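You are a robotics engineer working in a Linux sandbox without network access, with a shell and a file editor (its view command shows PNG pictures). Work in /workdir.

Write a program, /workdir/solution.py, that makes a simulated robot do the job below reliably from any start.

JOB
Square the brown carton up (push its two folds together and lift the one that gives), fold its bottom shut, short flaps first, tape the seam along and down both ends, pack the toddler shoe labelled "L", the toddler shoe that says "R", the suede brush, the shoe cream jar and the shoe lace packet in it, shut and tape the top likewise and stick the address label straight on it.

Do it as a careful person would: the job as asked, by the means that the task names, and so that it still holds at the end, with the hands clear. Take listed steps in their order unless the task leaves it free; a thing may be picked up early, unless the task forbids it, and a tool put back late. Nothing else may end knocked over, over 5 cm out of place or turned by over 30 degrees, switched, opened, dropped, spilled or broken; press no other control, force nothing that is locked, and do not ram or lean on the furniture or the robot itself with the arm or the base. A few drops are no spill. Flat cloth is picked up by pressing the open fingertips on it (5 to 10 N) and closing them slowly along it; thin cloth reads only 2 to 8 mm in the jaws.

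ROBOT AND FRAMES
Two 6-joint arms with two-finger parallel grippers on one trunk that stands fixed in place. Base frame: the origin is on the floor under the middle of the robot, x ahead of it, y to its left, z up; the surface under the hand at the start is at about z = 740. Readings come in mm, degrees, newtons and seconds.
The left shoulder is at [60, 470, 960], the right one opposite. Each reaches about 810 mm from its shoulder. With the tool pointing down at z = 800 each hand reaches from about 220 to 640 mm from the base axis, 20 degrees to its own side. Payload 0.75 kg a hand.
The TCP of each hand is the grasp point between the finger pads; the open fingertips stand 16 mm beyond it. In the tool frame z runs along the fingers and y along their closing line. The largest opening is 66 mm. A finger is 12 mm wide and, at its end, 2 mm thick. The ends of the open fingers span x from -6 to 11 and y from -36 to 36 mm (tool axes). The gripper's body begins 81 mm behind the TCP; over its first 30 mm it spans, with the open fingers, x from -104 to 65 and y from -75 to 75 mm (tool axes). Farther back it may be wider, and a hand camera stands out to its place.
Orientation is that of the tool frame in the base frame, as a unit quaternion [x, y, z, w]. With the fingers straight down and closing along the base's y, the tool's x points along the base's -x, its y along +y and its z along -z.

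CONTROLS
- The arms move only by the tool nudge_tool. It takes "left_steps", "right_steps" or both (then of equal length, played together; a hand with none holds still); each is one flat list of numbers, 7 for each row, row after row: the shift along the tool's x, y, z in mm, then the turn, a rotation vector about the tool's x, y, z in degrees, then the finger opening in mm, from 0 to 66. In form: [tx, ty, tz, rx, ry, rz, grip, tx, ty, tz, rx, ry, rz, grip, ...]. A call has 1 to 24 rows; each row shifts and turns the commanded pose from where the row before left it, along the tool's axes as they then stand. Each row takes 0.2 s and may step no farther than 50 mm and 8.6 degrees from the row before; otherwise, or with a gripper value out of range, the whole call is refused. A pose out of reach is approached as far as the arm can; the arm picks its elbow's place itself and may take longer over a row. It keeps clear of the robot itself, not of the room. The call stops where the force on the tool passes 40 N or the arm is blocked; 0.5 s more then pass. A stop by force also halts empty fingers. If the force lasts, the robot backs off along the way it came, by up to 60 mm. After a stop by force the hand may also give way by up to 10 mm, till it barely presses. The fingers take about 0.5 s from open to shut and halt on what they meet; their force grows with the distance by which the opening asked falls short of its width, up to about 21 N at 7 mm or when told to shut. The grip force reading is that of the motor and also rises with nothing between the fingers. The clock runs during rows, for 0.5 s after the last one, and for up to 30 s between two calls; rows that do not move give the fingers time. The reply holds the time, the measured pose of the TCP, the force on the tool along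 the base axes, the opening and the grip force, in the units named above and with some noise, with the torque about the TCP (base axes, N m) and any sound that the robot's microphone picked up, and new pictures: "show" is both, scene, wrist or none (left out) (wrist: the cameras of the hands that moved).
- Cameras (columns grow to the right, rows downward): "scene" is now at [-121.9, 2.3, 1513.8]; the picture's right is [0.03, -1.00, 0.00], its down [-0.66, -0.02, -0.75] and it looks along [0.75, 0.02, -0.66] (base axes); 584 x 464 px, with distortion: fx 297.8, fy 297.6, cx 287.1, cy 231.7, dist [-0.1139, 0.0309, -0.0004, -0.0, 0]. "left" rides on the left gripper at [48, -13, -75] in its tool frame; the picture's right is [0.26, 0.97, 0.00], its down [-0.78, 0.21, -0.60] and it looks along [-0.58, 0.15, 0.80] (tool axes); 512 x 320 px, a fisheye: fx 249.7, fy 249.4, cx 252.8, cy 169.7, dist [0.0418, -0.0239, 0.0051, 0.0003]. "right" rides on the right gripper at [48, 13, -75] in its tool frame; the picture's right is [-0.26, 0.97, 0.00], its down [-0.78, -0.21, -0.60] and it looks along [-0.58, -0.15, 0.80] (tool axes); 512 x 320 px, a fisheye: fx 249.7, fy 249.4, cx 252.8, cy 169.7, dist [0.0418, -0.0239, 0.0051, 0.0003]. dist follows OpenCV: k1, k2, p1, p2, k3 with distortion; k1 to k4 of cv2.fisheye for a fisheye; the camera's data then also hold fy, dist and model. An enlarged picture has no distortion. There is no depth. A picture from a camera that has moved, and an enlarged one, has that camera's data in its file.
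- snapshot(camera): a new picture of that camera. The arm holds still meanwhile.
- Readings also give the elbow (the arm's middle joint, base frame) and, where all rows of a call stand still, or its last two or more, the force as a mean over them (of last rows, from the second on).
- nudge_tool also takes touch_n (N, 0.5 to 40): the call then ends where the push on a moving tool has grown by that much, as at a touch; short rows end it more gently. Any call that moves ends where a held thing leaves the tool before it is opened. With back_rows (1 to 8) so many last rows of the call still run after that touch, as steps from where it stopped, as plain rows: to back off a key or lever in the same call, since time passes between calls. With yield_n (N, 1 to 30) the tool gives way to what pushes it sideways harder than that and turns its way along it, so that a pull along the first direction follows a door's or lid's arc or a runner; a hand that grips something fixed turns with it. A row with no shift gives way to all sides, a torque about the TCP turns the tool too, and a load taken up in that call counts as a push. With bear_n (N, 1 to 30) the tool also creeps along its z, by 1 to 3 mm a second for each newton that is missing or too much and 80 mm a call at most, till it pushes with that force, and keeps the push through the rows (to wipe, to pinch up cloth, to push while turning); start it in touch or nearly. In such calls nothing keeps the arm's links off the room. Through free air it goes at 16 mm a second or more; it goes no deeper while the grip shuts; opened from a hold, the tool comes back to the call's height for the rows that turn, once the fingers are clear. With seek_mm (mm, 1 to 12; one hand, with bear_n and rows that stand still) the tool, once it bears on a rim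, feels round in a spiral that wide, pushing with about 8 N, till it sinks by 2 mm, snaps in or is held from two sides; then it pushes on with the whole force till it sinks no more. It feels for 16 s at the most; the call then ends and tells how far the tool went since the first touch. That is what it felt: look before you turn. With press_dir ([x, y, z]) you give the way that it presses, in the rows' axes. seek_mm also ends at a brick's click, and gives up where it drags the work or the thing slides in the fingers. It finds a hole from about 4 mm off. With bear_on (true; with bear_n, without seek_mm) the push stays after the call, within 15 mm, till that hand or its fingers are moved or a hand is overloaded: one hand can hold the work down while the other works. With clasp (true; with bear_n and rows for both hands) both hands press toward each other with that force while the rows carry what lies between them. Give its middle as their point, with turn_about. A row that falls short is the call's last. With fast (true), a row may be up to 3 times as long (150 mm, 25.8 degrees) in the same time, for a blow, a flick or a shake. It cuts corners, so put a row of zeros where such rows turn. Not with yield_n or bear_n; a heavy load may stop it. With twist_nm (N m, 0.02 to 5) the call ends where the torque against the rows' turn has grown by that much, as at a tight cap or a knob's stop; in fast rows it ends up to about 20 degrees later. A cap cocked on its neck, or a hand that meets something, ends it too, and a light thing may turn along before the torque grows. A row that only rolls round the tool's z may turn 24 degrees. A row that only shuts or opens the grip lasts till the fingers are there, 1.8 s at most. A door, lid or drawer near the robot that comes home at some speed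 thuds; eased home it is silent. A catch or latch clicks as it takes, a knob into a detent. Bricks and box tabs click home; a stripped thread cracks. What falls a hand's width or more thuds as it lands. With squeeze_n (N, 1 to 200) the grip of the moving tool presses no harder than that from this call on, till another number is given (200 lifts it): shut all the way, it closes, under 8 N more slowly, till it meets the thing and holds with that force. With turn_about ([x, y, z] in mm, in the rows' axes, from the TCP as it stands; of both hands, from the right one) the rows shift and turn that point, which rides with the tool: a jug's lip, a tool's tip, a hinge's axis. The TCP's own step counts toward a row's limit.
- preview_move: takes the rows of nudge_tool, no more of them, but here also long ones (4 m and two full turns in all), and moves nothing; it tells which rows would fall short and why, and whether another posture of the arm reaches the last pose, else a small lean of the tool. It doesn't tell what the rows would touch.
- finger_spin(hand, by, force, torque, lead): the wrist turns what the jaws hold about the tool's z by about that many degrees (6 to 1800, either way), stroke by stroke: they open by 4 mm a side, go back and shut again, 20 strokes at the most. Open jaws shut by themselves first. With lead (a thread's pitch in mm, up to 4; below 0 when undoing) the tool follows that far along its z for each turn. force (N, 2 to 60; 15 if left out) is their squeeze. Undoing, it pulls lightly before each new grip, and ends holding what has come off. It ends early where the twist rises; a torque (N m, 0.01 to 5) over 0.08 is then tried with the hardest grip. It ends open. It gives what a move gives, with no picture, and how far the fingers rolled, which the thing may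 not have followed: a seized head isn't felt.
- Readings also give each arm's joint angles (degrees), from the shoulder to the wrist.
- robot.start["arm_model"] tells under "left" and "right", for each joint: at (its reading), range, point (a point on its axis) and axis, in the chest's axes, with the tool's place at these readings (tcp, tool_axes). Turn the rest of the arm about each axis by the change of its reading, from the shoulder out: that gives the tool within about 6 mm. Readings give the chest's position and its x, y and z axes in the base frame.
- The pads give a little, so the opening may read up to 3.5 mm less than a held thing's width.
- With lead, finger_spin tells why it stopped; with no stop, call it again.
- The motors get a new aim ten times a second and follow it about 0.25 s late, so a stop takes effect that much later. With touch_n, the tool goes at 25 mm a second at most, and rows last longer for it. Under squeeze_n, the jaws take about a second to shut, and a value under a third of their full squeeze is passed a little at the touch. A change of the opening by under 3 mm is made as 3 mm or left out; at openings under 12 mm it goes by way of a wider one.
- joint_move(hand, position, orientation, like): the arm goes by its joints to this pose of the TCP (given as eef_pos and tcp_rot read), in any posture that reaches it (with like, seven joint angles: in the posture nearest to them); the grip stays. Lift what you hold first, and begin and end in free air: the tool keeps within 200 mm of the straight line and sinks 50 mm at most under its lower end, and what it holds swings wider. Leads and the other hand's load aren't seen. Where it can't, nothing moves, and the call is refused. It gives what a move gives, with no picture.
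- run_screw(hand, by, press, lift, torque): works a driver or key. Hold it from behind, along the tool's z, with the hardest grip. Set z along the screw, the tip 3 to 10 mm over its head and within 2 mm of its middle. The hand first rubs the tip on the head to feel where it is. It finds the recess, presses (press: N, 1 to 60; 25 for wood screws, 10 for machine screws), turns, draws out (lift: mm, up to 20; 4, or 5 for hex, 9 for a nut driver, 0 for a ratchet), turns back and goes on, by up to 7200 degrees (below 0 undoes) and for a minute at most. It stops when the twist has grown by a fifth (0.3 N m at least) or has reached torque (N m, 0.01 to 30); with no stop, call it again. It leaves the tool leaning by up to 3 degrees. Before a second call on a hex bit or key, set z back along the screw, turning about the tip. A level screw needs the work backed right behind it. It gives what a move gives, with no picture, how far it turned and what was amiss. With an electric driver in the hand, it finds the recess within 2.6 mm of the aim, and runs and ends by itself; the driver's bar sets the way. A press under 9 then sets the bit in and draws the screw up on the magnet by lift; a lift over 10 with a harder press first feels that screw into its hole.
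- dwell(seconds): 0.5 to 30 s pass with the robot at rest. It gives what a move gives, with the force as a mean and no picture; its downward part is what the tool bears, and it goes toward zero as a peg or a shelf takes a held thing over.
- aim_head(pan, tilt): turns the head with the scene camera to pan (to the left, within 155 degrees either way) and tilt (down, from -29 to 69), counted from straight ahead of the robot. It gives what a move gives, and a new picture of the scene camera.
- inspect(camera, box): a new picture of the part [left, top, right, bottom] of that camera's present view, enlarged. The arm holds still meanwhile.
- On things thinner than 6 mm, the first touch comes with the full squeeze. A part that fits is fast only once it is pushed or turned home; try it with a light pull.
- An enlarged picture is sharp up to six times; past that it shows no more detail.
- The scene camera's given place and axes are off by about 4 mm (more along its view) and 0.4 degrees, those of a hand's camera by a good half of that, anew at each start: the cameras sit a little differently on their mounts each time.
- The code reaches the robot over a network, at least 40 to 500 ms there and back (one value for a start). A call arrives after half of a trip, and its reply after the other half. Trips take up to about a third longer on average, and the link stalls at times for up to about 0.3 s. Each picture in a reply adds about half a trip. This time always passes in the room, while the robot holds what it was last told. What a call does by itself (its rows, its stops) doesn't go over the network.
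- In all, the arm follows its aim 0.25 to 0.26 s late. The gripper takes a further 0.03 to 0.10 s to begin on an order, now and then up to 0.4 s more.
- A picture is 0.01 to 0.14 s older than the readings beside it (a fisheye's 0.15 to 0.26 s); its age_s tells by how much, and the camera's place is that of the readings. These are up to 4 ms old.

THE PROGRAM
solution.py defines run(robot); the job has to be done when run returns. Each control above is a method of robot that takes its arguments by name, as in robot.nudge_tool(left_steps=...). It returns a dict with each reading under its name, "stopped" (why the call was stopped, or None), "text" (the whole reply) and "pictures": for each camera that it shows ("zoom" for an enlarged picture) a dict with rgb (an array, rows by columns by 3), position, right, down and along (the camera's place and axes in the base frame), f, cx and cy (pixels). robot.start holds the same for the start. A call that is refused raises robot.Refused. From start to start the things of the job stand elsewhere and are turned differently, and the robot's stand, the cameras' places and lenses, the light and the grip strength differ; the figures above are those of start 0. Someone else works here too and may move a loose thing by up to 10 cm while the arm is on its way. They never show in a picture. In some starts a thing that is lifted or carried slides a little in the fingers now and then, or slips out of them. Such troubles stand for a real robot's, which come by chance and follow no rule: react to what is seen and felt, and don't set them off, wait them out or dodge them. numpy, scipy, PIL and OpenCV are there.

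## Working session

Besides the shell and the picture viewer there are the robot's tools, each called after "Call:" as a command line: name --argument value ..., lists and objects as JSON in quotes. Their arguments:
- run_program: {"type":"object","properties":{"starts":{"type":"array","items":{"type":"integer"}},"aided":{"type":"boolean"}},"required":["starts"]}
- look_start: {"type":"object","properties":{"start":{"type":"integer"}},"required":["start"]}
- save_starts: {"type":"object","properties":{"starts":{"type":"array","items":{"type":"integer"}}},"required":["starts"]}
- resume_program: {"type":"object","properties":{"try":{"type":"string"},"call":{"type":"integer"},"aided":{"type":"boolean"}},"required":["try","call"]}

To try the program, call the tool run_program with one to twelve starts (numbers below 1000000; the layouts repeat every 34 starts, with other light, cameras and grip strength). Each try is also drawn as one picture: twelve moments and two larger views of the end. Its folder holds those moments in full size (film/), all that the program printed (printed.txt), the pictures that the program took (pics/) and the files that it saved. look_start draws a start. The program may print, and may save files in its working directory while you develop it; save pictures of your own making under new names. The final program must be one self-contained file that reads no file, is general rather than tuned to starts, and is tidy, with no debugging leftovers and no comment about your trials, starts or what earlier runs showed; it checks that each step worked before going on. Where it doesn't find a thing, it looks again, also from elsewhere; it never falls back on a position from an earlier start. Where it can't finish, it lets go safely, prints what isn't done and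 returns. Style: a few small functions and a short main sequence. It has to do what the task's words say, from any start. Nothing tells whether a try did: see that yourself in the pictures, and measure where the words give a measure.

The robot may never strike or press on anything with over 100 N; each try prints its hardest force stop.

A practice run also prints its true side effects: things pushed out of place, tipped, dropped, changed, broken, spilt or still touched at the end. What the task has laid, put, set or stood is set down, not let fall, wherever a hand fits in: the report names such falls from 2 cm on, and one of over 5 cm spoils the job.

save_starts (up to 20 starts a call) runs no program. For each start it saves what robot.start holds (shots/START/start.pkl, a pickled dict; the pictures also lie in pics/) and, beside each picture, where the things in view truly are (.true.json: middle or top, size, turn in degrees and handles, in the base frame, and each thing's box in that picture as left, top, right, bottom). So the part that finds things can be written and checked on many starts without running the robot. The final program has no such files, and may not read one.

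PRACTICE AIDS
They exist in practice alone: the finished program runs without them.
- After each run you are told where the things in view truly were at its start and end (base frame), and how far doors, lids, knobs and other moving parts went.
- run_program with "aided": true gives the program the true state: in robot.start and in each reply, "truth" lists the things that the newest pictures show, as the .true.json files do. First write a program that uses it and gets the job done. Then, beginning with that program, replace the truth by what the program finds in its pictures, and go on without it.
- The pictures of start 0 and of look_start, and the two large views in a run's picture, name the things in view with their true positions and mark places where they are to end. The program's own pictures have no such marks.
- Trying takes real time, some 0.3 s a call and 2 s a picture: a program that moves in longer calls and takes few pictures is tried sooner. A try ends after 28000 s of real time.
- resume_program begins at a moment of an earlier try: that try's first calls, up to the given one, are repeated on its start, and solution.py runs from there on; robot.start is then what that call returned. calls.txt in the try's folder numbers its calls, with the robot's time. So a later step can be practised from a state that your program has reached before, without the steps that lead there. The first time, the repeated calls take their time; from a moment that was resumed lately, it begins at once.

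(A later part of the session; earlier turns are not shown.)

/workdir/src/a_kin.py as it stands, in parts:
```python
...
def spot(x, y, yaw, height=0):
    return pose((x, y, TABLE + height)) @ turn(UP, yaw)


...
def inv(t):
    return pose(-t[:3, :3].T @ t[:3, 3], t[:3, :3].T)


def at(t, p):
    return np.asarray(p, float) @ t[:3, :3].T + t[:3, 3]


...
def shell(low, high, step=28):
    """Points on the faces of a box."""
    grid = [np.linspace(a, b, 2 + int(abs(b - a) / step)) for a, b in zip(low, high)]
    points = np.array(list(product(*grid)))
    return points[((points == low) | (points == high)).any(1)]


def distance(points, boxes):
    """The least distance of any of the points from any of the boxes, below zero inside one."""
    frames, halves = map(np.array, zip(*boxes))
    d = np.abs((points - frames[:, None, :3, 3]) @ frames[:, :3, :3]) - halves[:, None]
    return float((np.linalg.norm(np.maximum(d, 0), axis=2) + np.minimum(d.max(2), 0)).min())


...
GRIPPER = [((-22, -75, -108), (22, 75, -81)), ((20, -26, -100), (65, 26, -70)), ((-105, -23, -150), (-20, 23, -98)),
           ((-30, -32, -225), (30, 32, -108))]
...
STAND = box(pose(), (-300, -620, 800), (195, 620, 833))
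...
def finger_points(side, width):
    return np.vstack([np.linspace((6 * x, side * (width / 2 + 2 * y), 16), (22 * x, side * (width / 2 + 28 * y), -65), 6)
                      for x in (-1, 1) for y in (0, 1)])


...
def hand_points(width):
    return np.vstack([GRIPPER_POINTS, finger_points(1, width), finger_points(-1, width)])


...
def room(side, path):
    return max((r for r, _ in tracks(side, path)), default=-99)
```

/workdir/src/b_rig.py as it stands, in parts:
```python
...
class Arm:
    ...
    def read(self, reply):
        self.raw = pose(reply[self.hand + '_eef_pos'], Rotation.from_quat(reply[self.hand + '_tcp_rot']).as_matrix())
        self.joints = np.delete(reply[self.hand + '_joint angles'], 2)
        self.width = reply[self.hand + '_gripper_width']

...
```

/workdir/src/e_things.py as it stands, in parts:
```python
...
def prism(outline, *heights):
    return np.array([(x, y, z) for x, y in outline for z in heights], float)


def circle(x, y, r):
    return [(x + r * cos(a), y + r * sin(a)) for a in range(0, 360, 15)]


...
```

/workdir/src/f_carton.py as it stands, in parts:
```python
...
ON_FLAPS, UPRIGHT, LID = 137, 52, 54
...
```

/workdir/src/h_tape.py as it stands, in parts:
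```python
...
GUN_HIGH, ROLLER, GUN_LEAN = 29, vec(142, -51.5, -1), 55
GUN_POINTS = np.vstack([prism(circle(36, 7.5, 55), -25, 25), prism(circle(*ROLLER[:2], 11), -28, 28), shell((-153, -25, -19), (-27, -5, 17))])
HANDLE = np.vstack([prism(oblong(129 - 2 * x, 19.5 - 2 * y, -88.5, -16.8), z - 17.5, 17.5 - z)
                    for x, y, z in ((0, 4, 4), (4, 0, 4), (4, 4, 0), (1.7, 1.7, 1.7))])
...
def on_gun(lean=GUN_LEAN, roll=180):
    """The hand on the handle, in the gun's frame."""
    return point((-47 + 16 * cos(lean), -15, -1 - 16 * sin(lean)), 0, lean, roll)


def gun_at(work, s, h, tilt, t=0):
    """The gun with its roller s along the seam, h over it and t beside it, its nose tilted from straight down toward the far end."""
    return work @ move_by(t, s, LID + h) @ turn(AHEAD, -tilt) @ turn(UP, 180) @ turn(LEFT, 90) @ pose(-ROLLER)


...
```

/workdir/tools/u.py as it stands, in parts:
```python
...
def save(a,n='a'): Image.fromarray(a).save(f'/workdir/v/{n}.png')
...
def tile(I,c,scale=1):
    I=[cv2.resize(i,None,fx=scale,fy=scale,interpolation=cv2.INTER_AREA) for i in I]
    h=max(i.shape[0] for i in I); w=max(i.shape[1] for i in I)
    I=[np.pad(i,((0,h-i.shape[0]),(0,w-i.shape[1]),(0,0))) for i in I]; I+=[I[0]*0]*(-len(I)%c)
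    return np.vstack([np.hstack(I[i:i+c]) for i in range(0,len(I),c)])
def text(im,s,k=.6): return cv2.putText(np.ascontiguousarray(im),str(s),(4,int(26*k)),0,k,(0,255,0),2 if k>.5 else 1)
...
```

View /workdir/v/a.png

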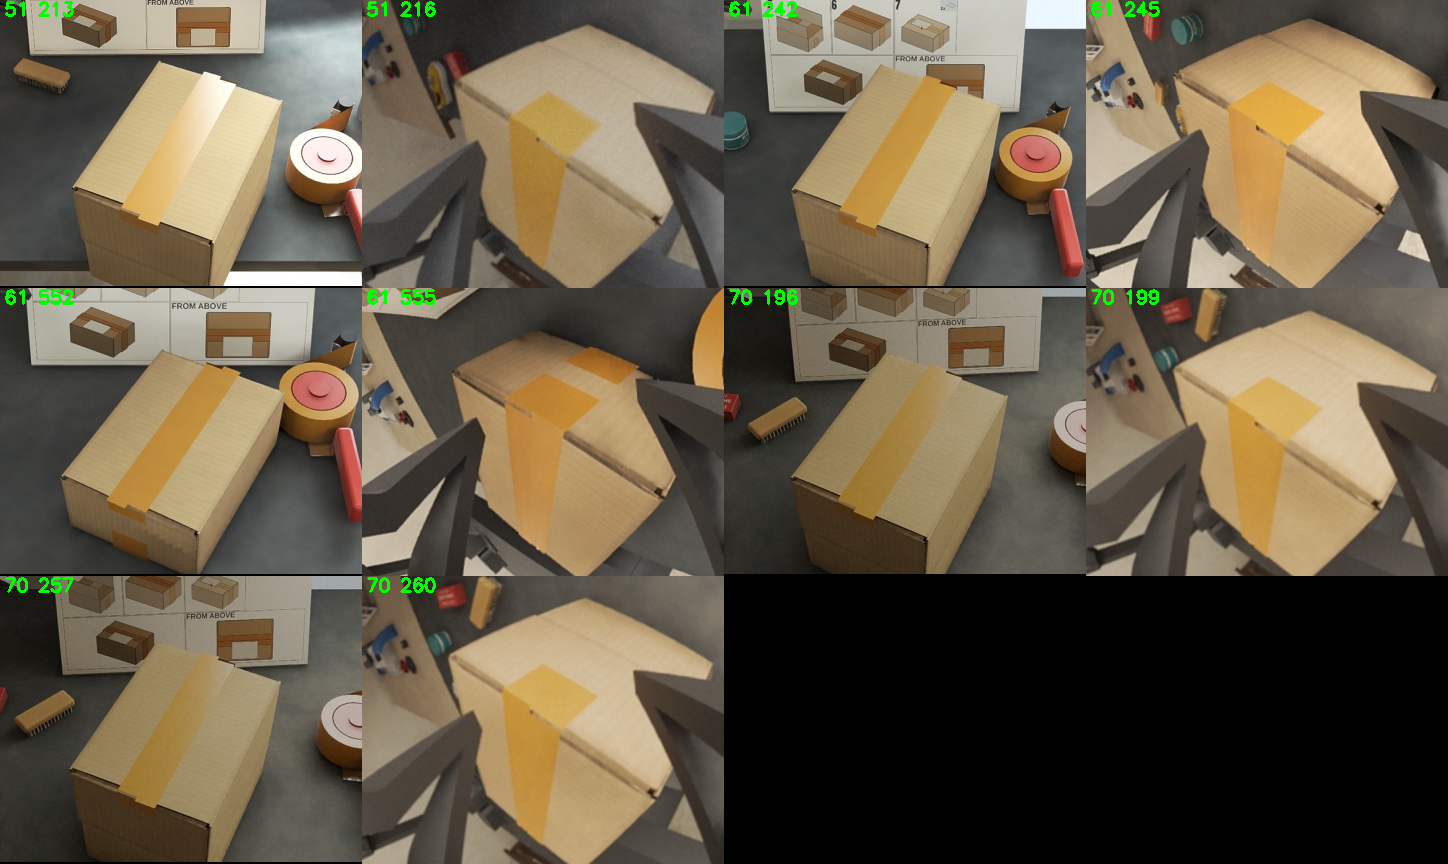

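```bash
cd /workdir; cat > tools/side.py <<'E'
exec(open('/workdir/tools/u.py').read())
W=spot(375,-10,62,UPRIGHT); I=[]
for key in eval(sys.argv[1]):
    g=gun_at(W,*key); im=np.full((330,380,3),255,np.uint8); o=-260 if key[0]<0 else -30
    P=lambda p:(lambda q:np.c_[(q[:,1]-o)*.8,(330-(q[:,2]+60)*.8)].astype(np.int32))(at(inv(W),p))
    D=lambda p,c:cv2.polylines(im,[cv2.convexHull(P(p))],True,c)
    D(at(W,shell((-88,-123.5,-52),(88,123.5,54),999)),(150,90,0))
    D(at(g,prism(circle(36,7.5,55),0)),(255,150,0)); D(at(g,prism(circle(*ROLLER[:2],11),0)),(0,0,0)); D(at(g,HANDLE),(255,0,0))
    for b in GRIPPER: D(at(g@on_gun(),shell(*b,999)),(0,0,255))
    D(at(g@on_gun(),finger_points(1,22)),(0,0,255)); D(at(g@on_gun(),finger_points(-1,22)),(0,0,255))
    pts=np.vstack([at(g,GUN_POINTS),at(g@on_gun(),hand_points(22))])
    I.append(text(im,'%s st%d r%d'%(key,distance(pts,[STAND]),room(-1,[g@on_gun()])),.45))
save(tile(I,4))
E
python3 tools/side.py "FAR_END[:2]+NEAR_CORNER[1:]+NEAR_END+CUT[:2]"; cat dev/tp.py dev/x7.py
```

```text
# ---- where the roller truly is
def true_gun(g):
    t = [t for t in fresh() if t['name'] == 'red tape gun']
    if not t: return None
    t = t[0]; H = g.right.tcp @ inv(on_gun()); c, h = at(inv(H), t['centre']), at(inv(H), t['handles'][0])
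    d = c - h; pitch = -np.degrees(np.arctan2(d[2], d[0])); yaw = np.degrees(np.arcsin(d[1] / size(d))) - 10.2
    return H @ pose(c) @ turn(LEFT, pitch) @ turn(UP, yaw), np.r_[c, pitch, yaw]
def true_work(g, work):
    t = truth('brown carton', True)
    if t: TW[0] = spot(*t[0]['centre'][:2], yaw_of(work) + wrap(t[0]['yaw'] + 90 - yaw_of(work), 180), work[2, 3] - TABLE) @ move_by(86.7, 85 * sin(g.carton.shear))
    return work if TW[0] is None else TW[0]
TW = [None]
def tell(g, work, key=''):
    g.snap('right'); g.robot.trace[-1].update(tag='rolling', guess=work); r = true_gun(g); W = true_work(g, work)
    if r is None: log('    ', key, 'unseen', g.heard); return
    L = inv(W) @ r[0]
    log('    ', key, 'roller', at(L, ROLLER) - (0, 0, LID), 'blade', (at(L, (129.5, -27.5, 0)) - (0, 0, LID))[1:], 'axis', np.degrees(L[1:3, 2]), 'tilt %.0f' % np.degrees(np.arctan2(-L[1, 0], -L[2, 0])), 'hand', r[1], 'w', g.right.width, 'W', (inv(work) @ W)[:2, 3], g.heard)
UNTIL = 'tape1'
BLADE = vec(129.5, -27.5, 0)
def roll(rig, work, keys, speed=40, force=0, f=roll):
    for key in keys:
        rig.heard = ''; f(rig, work, [key], speed, force); tell(rig, work, key)
CUT = [(140, -44, 64), (138, -44, 48), (138, -44, 32), (132, -44, 32), (126, -44, 32), (126, -44, 22), (120, -44, 22), (140, -44, 22), (165, -10, 25), (150, 60, 15), (60, 70, 10)]
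def attempt(rig, what, step):
    step(rig); return True
```

```bash
cd /workdir && wc -l src/*.py && cat src/k_main.py
```

```text
  244 src/a_kin.py
  233 src/b_rig.py
  116 src/c_view.py
  122 src/d_cal.py
  106 src/e_things.py
  113 src/f_carton.py
  112 src/f_track.py
  238 src/g_fold.py
  198 src/h_tape.py
  236 src/i_pack.py
   73 src/j_plan.py
  244 src/k_main.py
 2035 total


# ---------------------------------------------------------------- the steps of the job

def survey(rig):
    """Learns how far arms and cameras are off, and finds what is on the table."""
    rig.blocks['unseen'] = [box(pose(), (200, -700, 700), (900, 700, 815)), box(pose(), (620, -450, 700), (900, 450, 1040))]
    rig.park(*SIDE)
    rig.overview = View(rig.call('aim_head', pan=0, tilt=52)['pictures']['scene'])
    note_carton(rig, Flat(spot(420, 105, 0)).find(rig.overview, 225))
    note_carton(rig, Flat(survey_flat(rig, look_at_carton(rig).place)))
    unmoved(rig)
    rig.overview.hide(corners(rig.carton.boxes()))
    rig.leaflet = find_placard(rig.overview)
    rig.blocks['leaflet'] = [box(rig.leaflet @ turn(LEFT, 26), (0, -225, -60), (150, 225, 320))]
    for hand in SIDE:
        look_round(rig, hand)
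    del rig.blocks['unseen']


def square_up(rig):
    """Draws the flat carton to where there is room for it, and opens it into a tube."""
    rig.work = choose_work_place(rig, ON_FLAPS, (375, -10), lambda work: shutting_eases(rig, work))
    goal = choose_flat_place(rig, rig.carton.place, rig.work)
    if goal is not rig.carton.place:
        slide_flat(rig, rig.carton.place, goal)
        expect(gap(look_at_carton(rig).place, goal) < 25, 'the flat carton has not followed the fingers')
    lift_fold(rig, rig.carton.place, 20 + 4 * rig.fails)
    rig.holder = 'right'
    note_carton(rig, Carton(rig.carton.place, LYING, flaps(), flaps()))


def true_up(rig):
    """The hand that holds the tube down leans it till its walls stand square."""
    for _ in range(3):
        if abs(look_at_carton(rig, 40).shear) < 1.3:
            break
        lean = -170 * sin(rig.carton.shear) * rig.carton.place[:3, 1]
        rig.move(speed=25, rest=2, **{rig.holder: shifted(rig.arms[rig.holder].aim, lean)})
    return rig.carton.place


def start_near_short(rig):
    fold_lying(rig, true_up(rig), 'left')
    confirm_flaps(rig, flaps(near=50), 'the short flap has sprung open')


def start_far_short(rig):
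    if rig.holder == 'right':
        take_over(rig, rig.carton.place)
        rig.holder = 'left'
    flat = true_up(rig)
    fold_lying(rig, flat, 'right')
    confirm_flaps(rig, flaps(near=50, far=50), 'the short flap has sprung open')
    rig.move(left=[on_tube(flat, 50), shifted(on_tube(flat, 70), flat[:3, :3] @ (-80, 160, 0))])
    rig.holder = None


def upend(rig, move, expected, otherwise):
    """Lets the picture tell whether a move has worked: the carton may stand as it should though it has slipped."""
    try:
        move()
    except Trouble as trouble:
        otherwise = str(trouble)
        withdraw(rig)
    confirm(rig, expected, otherwise)


def stand_bottom_up(rig):
    flat = look_at_carton(rig).place
    standing = Carton(raised(rig.work, -ON_FLAPS), move_by(z=ON_FLAPS), rig.carton.upper, flaps())
    upend(rig, lambda: stand_up(rig, flat, rig.work), standing, 'the carton does not stand')


def in_reach(rig):
    """The carton's frame; if it has strayed too far from the work place, it is first carried back."""
    with rig.without('carton'):
        here, there = (min(shutting_eases(rig, frame)) for frame in (rig.carton.frame, rig.work))
    if here < min(there - 7, 0):
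        carry(rig, moving(rig.carton.frame, rig.work))
        rig.carton.place = rig.work @ inv(rig.carton.attitude)
        look_at_carton(rig)
    return rig.carton.frame


def fold_shorts(rig):
    sink_shorts(rig, in_reach(rig), min(rig.carton.upper[1], 50))
    confirm_flaps(rig, flaps(near=68, far=75), 'the short flaps have sprung open')


def fold_first_long(rig):
    fold_right_long(rig, in_reach(rig))
    confirm_flaps(rig, flaps(48, 88, 0, 86), 'the long flap has sprung open')


def fold_last_long(rig):
    fold_left_long(rig, in_reach(rig))
    confirm_flaps(rig, SHUT, 'the long flaps are not down')
    rig.holder = 'left'


def tape_seam(rig):
    """Tapes the seam while the left hand holds it shut, and once more if the tape has gaps."""
    if not rig.holder:
        fold_last_long(rig)
    work = rig.carton.frame
    gun = take_gun(rig, work)
    rig.holder, rig.carton.upper = None, LOOSE
    with or_else(lambda: put_gun(rig, gun, work)):
        roll_tape(rig, work)
        put_gun(rig, gun, work)
    rig.park('right')
    confirm_flaps(rig, SHUT, 'the tape does not hold the flaps')
    expect(tape_on(rig) or rig.fails > 1, 'a part of the seam is without tape')


def turn_over(rig):
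    high = rig.carton.frame
    low = choose_work_place(rig, UPRIGHT, high[:2, 3], lambda work: turning_eases(rig, high, work))
    upright = Carton(raised(low, -UPRIGHT), move_by(z=UPRIGHT), flaps(), SHUT)
    upend(rig, lambda: carry(rig, turning(high, low)), upright, 'the carton has not turned over')
    rig.work = low
    rig.park('right')


def choose_thing(rig):
    """The next thing to pack and how to take it; one that lies too far off is drawn in first."""
    for _ in range(6):
        look_round(rig, 'left')
        plans = {name: plan_grasp(rig, name) for name in WANTED['left'] if name not in rig.packed}
        name = max(plans, key=lambda name: min(plans[name][0], 4))
        if plans[name][0] >= 0:
            return name, *plans[name][1:]
        draw_in(rig, max(plans, key=lambda name: plan_drawing(rig, name)[0]))
        rig.park('left')
    raise Trouble('none of the things can be taken')


def pack_one(rig):
    """Packs a thing; one that slips out of the fingers over the open carton is in it, too."""
    if len(rig.packed) == len(WANTED['left']):
        return
    rig.park('left')
    look_at_carton(rig)
    work = in_reach(rig)
    name, place, lean = choose_thing(rig)
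    kind = kind_of(name)
    way = lowering(work, kind, *slot(kind, list(map(kind_of, rig.packed))), lean)
    hand = pick(rig, name, place, lean)
    with or_else(lambda: put_back(rig, kind, hand)):
        try:
            rig.move(left=raised(hand, 70))
            rig.go('left', densely(way))
            unmoved(rig)
            set_down(rig, kind, way)
        finally:
            if not carrying_one(rig, kind) and (abs(at(inv(work), rig.left.tcp[:3, 3])[:2]) < (75, 110)).all():
                rig.packed.append(name)


def fetch_label(rig):
    rig.park('left')
    look_at_carton(rig)
    work = in_reach(rig)
    label = raised(look_at(rig, 'right', 'label'), LABEL_HIGH)
    goal, az = plan_label(rig, label, work)
    take_label(rig, label, goal, az)
    expect(label_over(rig, goal), 'the label is not in the fingers')
    rig.holder, rig.labelling = 'right', (inv(work) @ goal, az)


def stick_label(rig):
    goal, az = rig.labelling
    with suppress(Trouble):
        unmoved(rig)
    lay_label(rig, rig.carton.frame @ goal, az)
    rig.holder = None
    rig.park('right')


def smooth_label(rig):
    goal, _ = rig.labelling
    press_label(rig, rig.carton.frame @ goal)
    rig.park('left')
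    expect(label_straight(rig, look_at_carton(rig).frame @ goal), 'the label is not straight on the lid')


def gun_back_home(rig):
    astray = lambda gun: gap(gun, rig.gun_home) > 25 or size(twist(gun, rig.gun_home)) > 15
    gun = look_at_gun(rig)
    if astray(gun):
        expect(not astray(shift_gun(rig, gun, rig.gun_home)), 'the tape gun has not followed the hand')


def withdraw(rig):
    """Lets go and takes the hands clear, but for one that holds the carton or the label."""
    for hand, arm in rig.arms.items():
        if hand != rig.holder:
            arm.burden, arm.cargo, arm.aim = np.zeros(4), np.zeros((0, 3)), arm.tcp
            with suppress(Trouble):
                if arm.grip == 0 and arm.width > 1:
                    rig.jaws(hand, min(arm.width + 20, 66))
                if arm.tcp[2, 3] < 1020:
                    rig.move(speed=90, **{hand: raised(back(arm.aim, 45), 30)})
                    rig.move(**{hand: raised(arm.aim, 50)})
            with suppress(Trouble):
                rig.park(hand)


def attempt(rig, what, step):
    """Tries a step up to five times, each time from a fresh look; says whether it has worked."""
    for rig.fails in range(5):
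        try:
            if rig.fails and step is not survey:
                look_at_carton(rig)
            step(rig)
            return True
        except Trouble as trouble:
            print(f'Trouble while trying to {what}: {trouble}')
            withdraw(rig)
    return False


def shutting(end):
    return [(f'fold the short flaps of the {end}', fold_shorts), (f'fold a long flap of the {end}', fold_first_long),
            (f'fold the last flap of the {end}', fold_last_long), (f'tape the {end}', tape_seam)]


JOB = [('look the table over', survey), ('square the carton up', square_up),
       ('start one short flap', start_near_short), ('start the other short flap', start_far_short),
       ('stand the carton bottom up', stand_bottom_up), *shutting('bottom'), ('turn the carton over', turn_over),
       *[(f'pack the {nth} thing', pack_one) for nth in ('first', 'second', 'third', 'fourth', 'fifth')], *shutting('top'),
       ('fetch the label', fetch_label), ('stick the label on', stick_label), ('press the label down', smooth_label)]


def run(robot):
    rig = Rig(robot)
    undone = [what for what, _ in dropwhile(lambda step: attempt(rig, *step), JOB)]
    rig.holder = None
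    withdraw(rig)
    if rig.gun_home is not None and not attempt(rig, 'put the tape gun back', gun_back_home):
        undone.append('put the tape gun back')
    withdraw(rig)
    print('Not done: ' + '; '.join(undone) if undone else 'All done.')
```

```bash
cd /workdir && cat src/h_tape.py
```

```text
# ---------------------------------------------------------------- the tape gun

GUN_HIGH, ROLLER, GUN_LEAN = 29, vec(142, -51.5, -1), 55
GUN_POINTS = np.vstack([prism(circle(36, 7.5, 55), -25, 25), prism(circle(*ROLLER[:2], 11), -28, 28), shell((-153, -25, -19), (-27, -5, 17))])
HANDLE = np.vstack([prism(oblong(129 - 2 * x, 19.5 - 2 * y, -88.5, -16.8), z - 17.5, 17.5 - z)
                    for x, y, z in ((0, 4, 4), (4, 0, 4), (4, 4, 0), (1.7, 1.7, 1.7))])
OVER_FAR_END = (-146, 36, 0)
FAR_END = [(-146, -38, -8, 2), (-104, -25, -16, 5), (-76, 14, -24, 7)]
FAR_CORNER = [(-138, -3, -12), (-132, 24, 4)]
NEAR_CORNER = [(126, 4, 30, 2), (148, 8, 50)]
NEAR_END = [(145, -19, 76), (113, -19, 76, 7), (111, -24, 74, 7)]
CUT = [(140, -32, 62), (138, -34, 32), (168, -5, 25), (160, 70, 15), (60, 70, 10)]


def gun_boxes(gun):
    roll = [box(gun @ move_by(36, 7.5) @ turn(UP, a), (-52, -24, -29), (52, 24, 26)) for a in (0, 45, 90, 135)]
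    return roll + [box(gun, (-153, -27, -29), (-20, -5, 18)), box(gun, (30, -63, -29), (153, -10, 29))]


def on_gun(lean=GUN_LEAN, roll=180):
    """The hand on the handle, in the gun's frame."""
    return point((-47 + 16 * cos(lean), -15, -1 - 16 * sin(lean)), 0, lean, roll)


def gun_at(work, s, h, tilt, t=0):
    """The gun with its roller s along the seam, h over it and t beside it, its nose tilted from straight down toward the far end."""
    return work @ move_by(t, s, LID + h) @ turn(AHEAD, -tilt) @ turn(UP, 180) @ turn(LEFT, 90) @ pose(-ROLLER)


def on_nose(gun, tip=0, yaw=0, pull=0):
    """The gun turned by yaw about its nose, drawn back by pull and tipped up on it."""
    nose = vec(148, -52, -GUN_HIGH)
    return gun @ pose(nose) @ turn(UP, yaw) @ move_by(-pull) @ turn(LEFT, tip) @ pose(-nose)


def tipping(gun):
    return [on_nose(gun, a, 0, 230 * (1 - cos(a))) for a in range(0, 57, 4)]


def carrying(gun, work):
    start, end = tipping(gun)[-1], gun_at(work, *OVER_FAR_END)
    return [raised(start, 25), raised(blend(start, end, 0.5), 25), end]


def gun_round(gun, work):
    """All that the gun goes through, from the table to the near end of the seam."""
    keys = [FAR_END[0], (-105, -25, -22), (0, 0, 12), NEAR_END[1]]
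    return tipping(gun) + densely(carrying(gun, work) + [gun_at(work, *key) for key in keys])


def shifting(gun, goal):
    """The hand's way as it draws the gun over the table on its nose."""
    way = [gun] + [on_nose(t, 3) for t in densely([gun, goal], 5)] + [goal]
    return [t @ on_gun(85, 0) for t in way]


def ready_place(rig, gun, work):
    """Where the gun had best lie to be picked up: where it is, unless the wrist cannot follow it from there."""
    def eases(place):
        yield room(-1, [t @ on_gun() for t in gun_round(place, work)]) + 4
        yield distance(at(place @ on_gun(), hand_points(50)), [STAND]) + 8
        yield 15 if place is gun else room(-1, shifting(gun, place)) + 4
        way = densely([gun, place]) + tipping(place)[::2] + densely(carrying(place, work))
        yield clear_of_things(rig, np.vstack([at(t, GUN_POINTS) for t in way])) + 6
    others = [(7 + abs(yaw) / 8 + abs(pull) / 40, on_nose(gun, 0, yaw, pull)) for yaw, pull in product(range(-32, 17, 8), range(-40, 161, 40))]
    with rig.without('gun'):
        return best_place([(0, gun)] + others, eases)


def look_at_gun(rig):
    gun = raised(look_at(rig, 'right', 'gun'), GUN_HIGH)
    rig.gun_home = gun if rig.gun_home is None else rig.gun_home
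    return gun


def grasp_gun(rig, way):
    """Takes the handle in a posture that suits the hand's whole way."""
    rig.go('right', [back(way[0], 90)] + way, grip=50)
    rig.move(right=back(way[0], 52))
    rig.settle('right')
    rig.move(right=way[0], speed=60)
    rig.settle('right')
    expect(17 < rig.jaws('right', 0) < 27, 'the handle of the tape gun is not in the fingers')


def let_gun_go(rig):
    rig.jaws('right', 45)
    rig.move(right=back(rig.right.aim, 100))


def shift_gun(rig, gun, goal):
    way = shifting(gun, goal)
    grasp_gun(rig, way)
    rig.move(right=way, speed=70, spin=20, rest=1)
    let_gun_go(rig)
    note(rig, 'gun', raised(goal, -GUN_HIGH))
    return look_at_gun(rig)


def check_hold(rig):
    """Notes how the hand holds the gun, by the outlines of handle, hub and roll in its camera: the handle slides and pivots."""
    view, before = rig.snap('right'), rig.right.tcp @ inv(rig.hold)
    view.hidden[:] = 0
    r, g, b = cv2.split(cv2.GaussianBlur(view.rgb, (0, 0), 0.8) + np.float32(12))
    red, vivid = np.clip(3 * (r - g) / (r + g) - 0.4, 0, 1), np.clip(2.5 * (r - b) / (r + b) - 0.3, 0, 1)
    parts = (HANDLE, red), (prism(circle(36.5, 9, 38), 24), red), (prism(circle(36.5, 9, 55), -24, 24), vivid)
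    placed = lambda z: before @ move_by(*z[:3] * (10, 2, 10) - (45, 15, 0)) @ turn(LEFT, 8 * z[3]) @ turn(UP, 5 * z[4]) @ move_by(45, 15)
    gun, fitting = fit_outlines(view, parts, placed, np.zeros(5), (14, 9, 5, 3, 2, 1.5), 3)
    expect(rig.right.width > 15 and fitting > 0.3, 'the tape gun is not in the fingers')
    rig.hold = inv(gun) @ rig.right.tcp
    return gun


def lift_gun(rig, gun, work):
    """Tips the gun up on its nose before lifting it, so that it does not pivot in the fingers."""
    rig.hold = on_gun()
    rig.move(right=[t @ rig.hold for t in tipping(gun)], speed=80, spin=25)
    rig.right.burden = vec(*at(inv(rig.hold), (25, 0, -4)), 4)
    rig.move(right=[t @ rig.hold for t in carrying(gun, work)], speed=100, spin=30)
    check_hold(rig)


def put_gun(rig, gun, work):
    """Takes the gun off the carton, wherever it is, and sets it down nose first where it came from."""
    if rig.right.grip == 0 and rig.right.width > 15:
        above, *way = carrying(gun, work)
        t, s, h = at(inv(work) @ rig.right.aim @ inv(rig.hold), ROLLER)
        if abs(t) < 40 and h < LID + 30:
            roll(rig, work, CUT[2:] if s > 110 else [(s if s > -110 else -146, 70, 10)], 90)
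        rig.move(right=[t @ rig.hold for t in way[::-1] * int(abs(t) < 40) + [above]], speed=120, spin=35)
        with suppress(Trouble):
            check_hold(rig)
        rig.move(right=above @ rig.hold)
        rig.settle('right')
        rig.move(right=tipping(gun)[-1] @ rig.hold, speed=50)
        rig.right.burden = np.zeros(4)
        rig.move(right=[t @ rig.hold for t in tipping(gun)[::-1]], speed=80, spin=25, rest=1)
    rig.right.burden = np.zeros(4)
    let_gun_go(rig)


def take_gun(rig, work):
    """Picks the gun up and gives the place that it came from."""
    gun = look_at_gun(rig)
    ready = ready_place(rig, gun, work)
    if ready is not gun:
        gun = shift_gun(rig, gun, ready)
    grasp_gun(rig, [t @ on_gun() for t in gun_round(gun, work)])
    with or_else(lambda: put_gun(rig, gun, work)):
        lift_gun(rig, gun, work)
        expect(at(rig.hold, (0, 0, 16))[2] < -7 + 2 * rig.fails, 'the tape gun has slid toward the fingertips')
    return gun


def roll(rig, work, keys, speed=40, force=0):
    way = [rig.right.pushing(gun_at(work, *key) @ rig.hold, -force * UP, at(inv(rig.hold), ROLLER)) for key in keys]
    rig.move(right=way, speed=speed, spin=25, rest=1)


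def roll_tape(rig, work):
    """Rolls the tape up the far end, along the seam and down the near end, and tears it off over the blade."""
    beside = lambda h: work @ point((55, -10, LID + h), 185, 30, 180)
    roll(rig, work, FAR_END[:1], 80)
    rig.settle('right')
    roll(rig, work, FAR_END[1:], 35)
    roll(rig, work, FAR_CORNER, 60)
    check_hold(rig)
    roll(rig, work, [(-106, 19, 11)], 60)
    roll(rig, work, [(s, 11, 12, 4) for s in (-105, -75, -45, -15)], force=13)
    rig.move(left=[raised(rig.left.aim, 35), beside(25)])
    rig.move(left=beside(-14), speed=40)
    roll(rig, work, [(s, 11, 12, 4) for s in (15, 45, 75, 110)], force=13)
    roll(rig, work, NEAR_CORNER, 60)
    check_hold(rig)
    roll(rig, work, NEAR_END[:1], 60)
    roll(rig, work, NEAR_END[1:], 35)
    roll(rig, work, CUT[:2], 50)
    roll(rig, work, CUT[2:], 90)
    rig.move(left=[beside(40), shifted(beside(120), 140 * work[:3, 0])])


def tape_contrasts(view, face, stations):
    """How much the middle of a face differs in colour from its sides, at these stations along it."""
    channels = cv2.split(np.log(cv2.GaussianBlur(view.rgb, (0, 0), 0.8) + np.float32(10)))
    patch = lambda s, t: np.median([view.sample(c, view.project(at(face, shell((t - 6, s - 3, 0), (t + 6, s + 3, 0), 3)))) for c in channels], axis=1)
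    return vec(*(np.fmin(*(size(patch(s, 11 * side) - patch(s, 40 * side)) for side in (1, -1))) for s in stations))


def tape_on(rig):
    """Whether tape shows down both ends and along the seam; there, glare may hide a short stretch."""
    lid = rig.carton.frame @ move_by(z=LID)
    near, far = (lid @ turn(UP, a) @ move_by(y=123.5) @ turn(AHEAD, -90) for a in (0, 180))
    view = rig.zoom(lid[:3, 3], 170)
    rig.go('right', [peering(-1, at(far, (0, 20, 0)), 160, lid @ point((0, 0, 0), 25, 50, -90))], grip=66)
    ends = np.r_[tape_contrasts(view, near, (12, 30)), tape_contrasts(rig.snap('right'), far, (12, 30))]
    return not (ends < 0.16).any() and (tape_contrasts(view, lid, range(108, -109, -18)) < 0.12).sum() < 4
```

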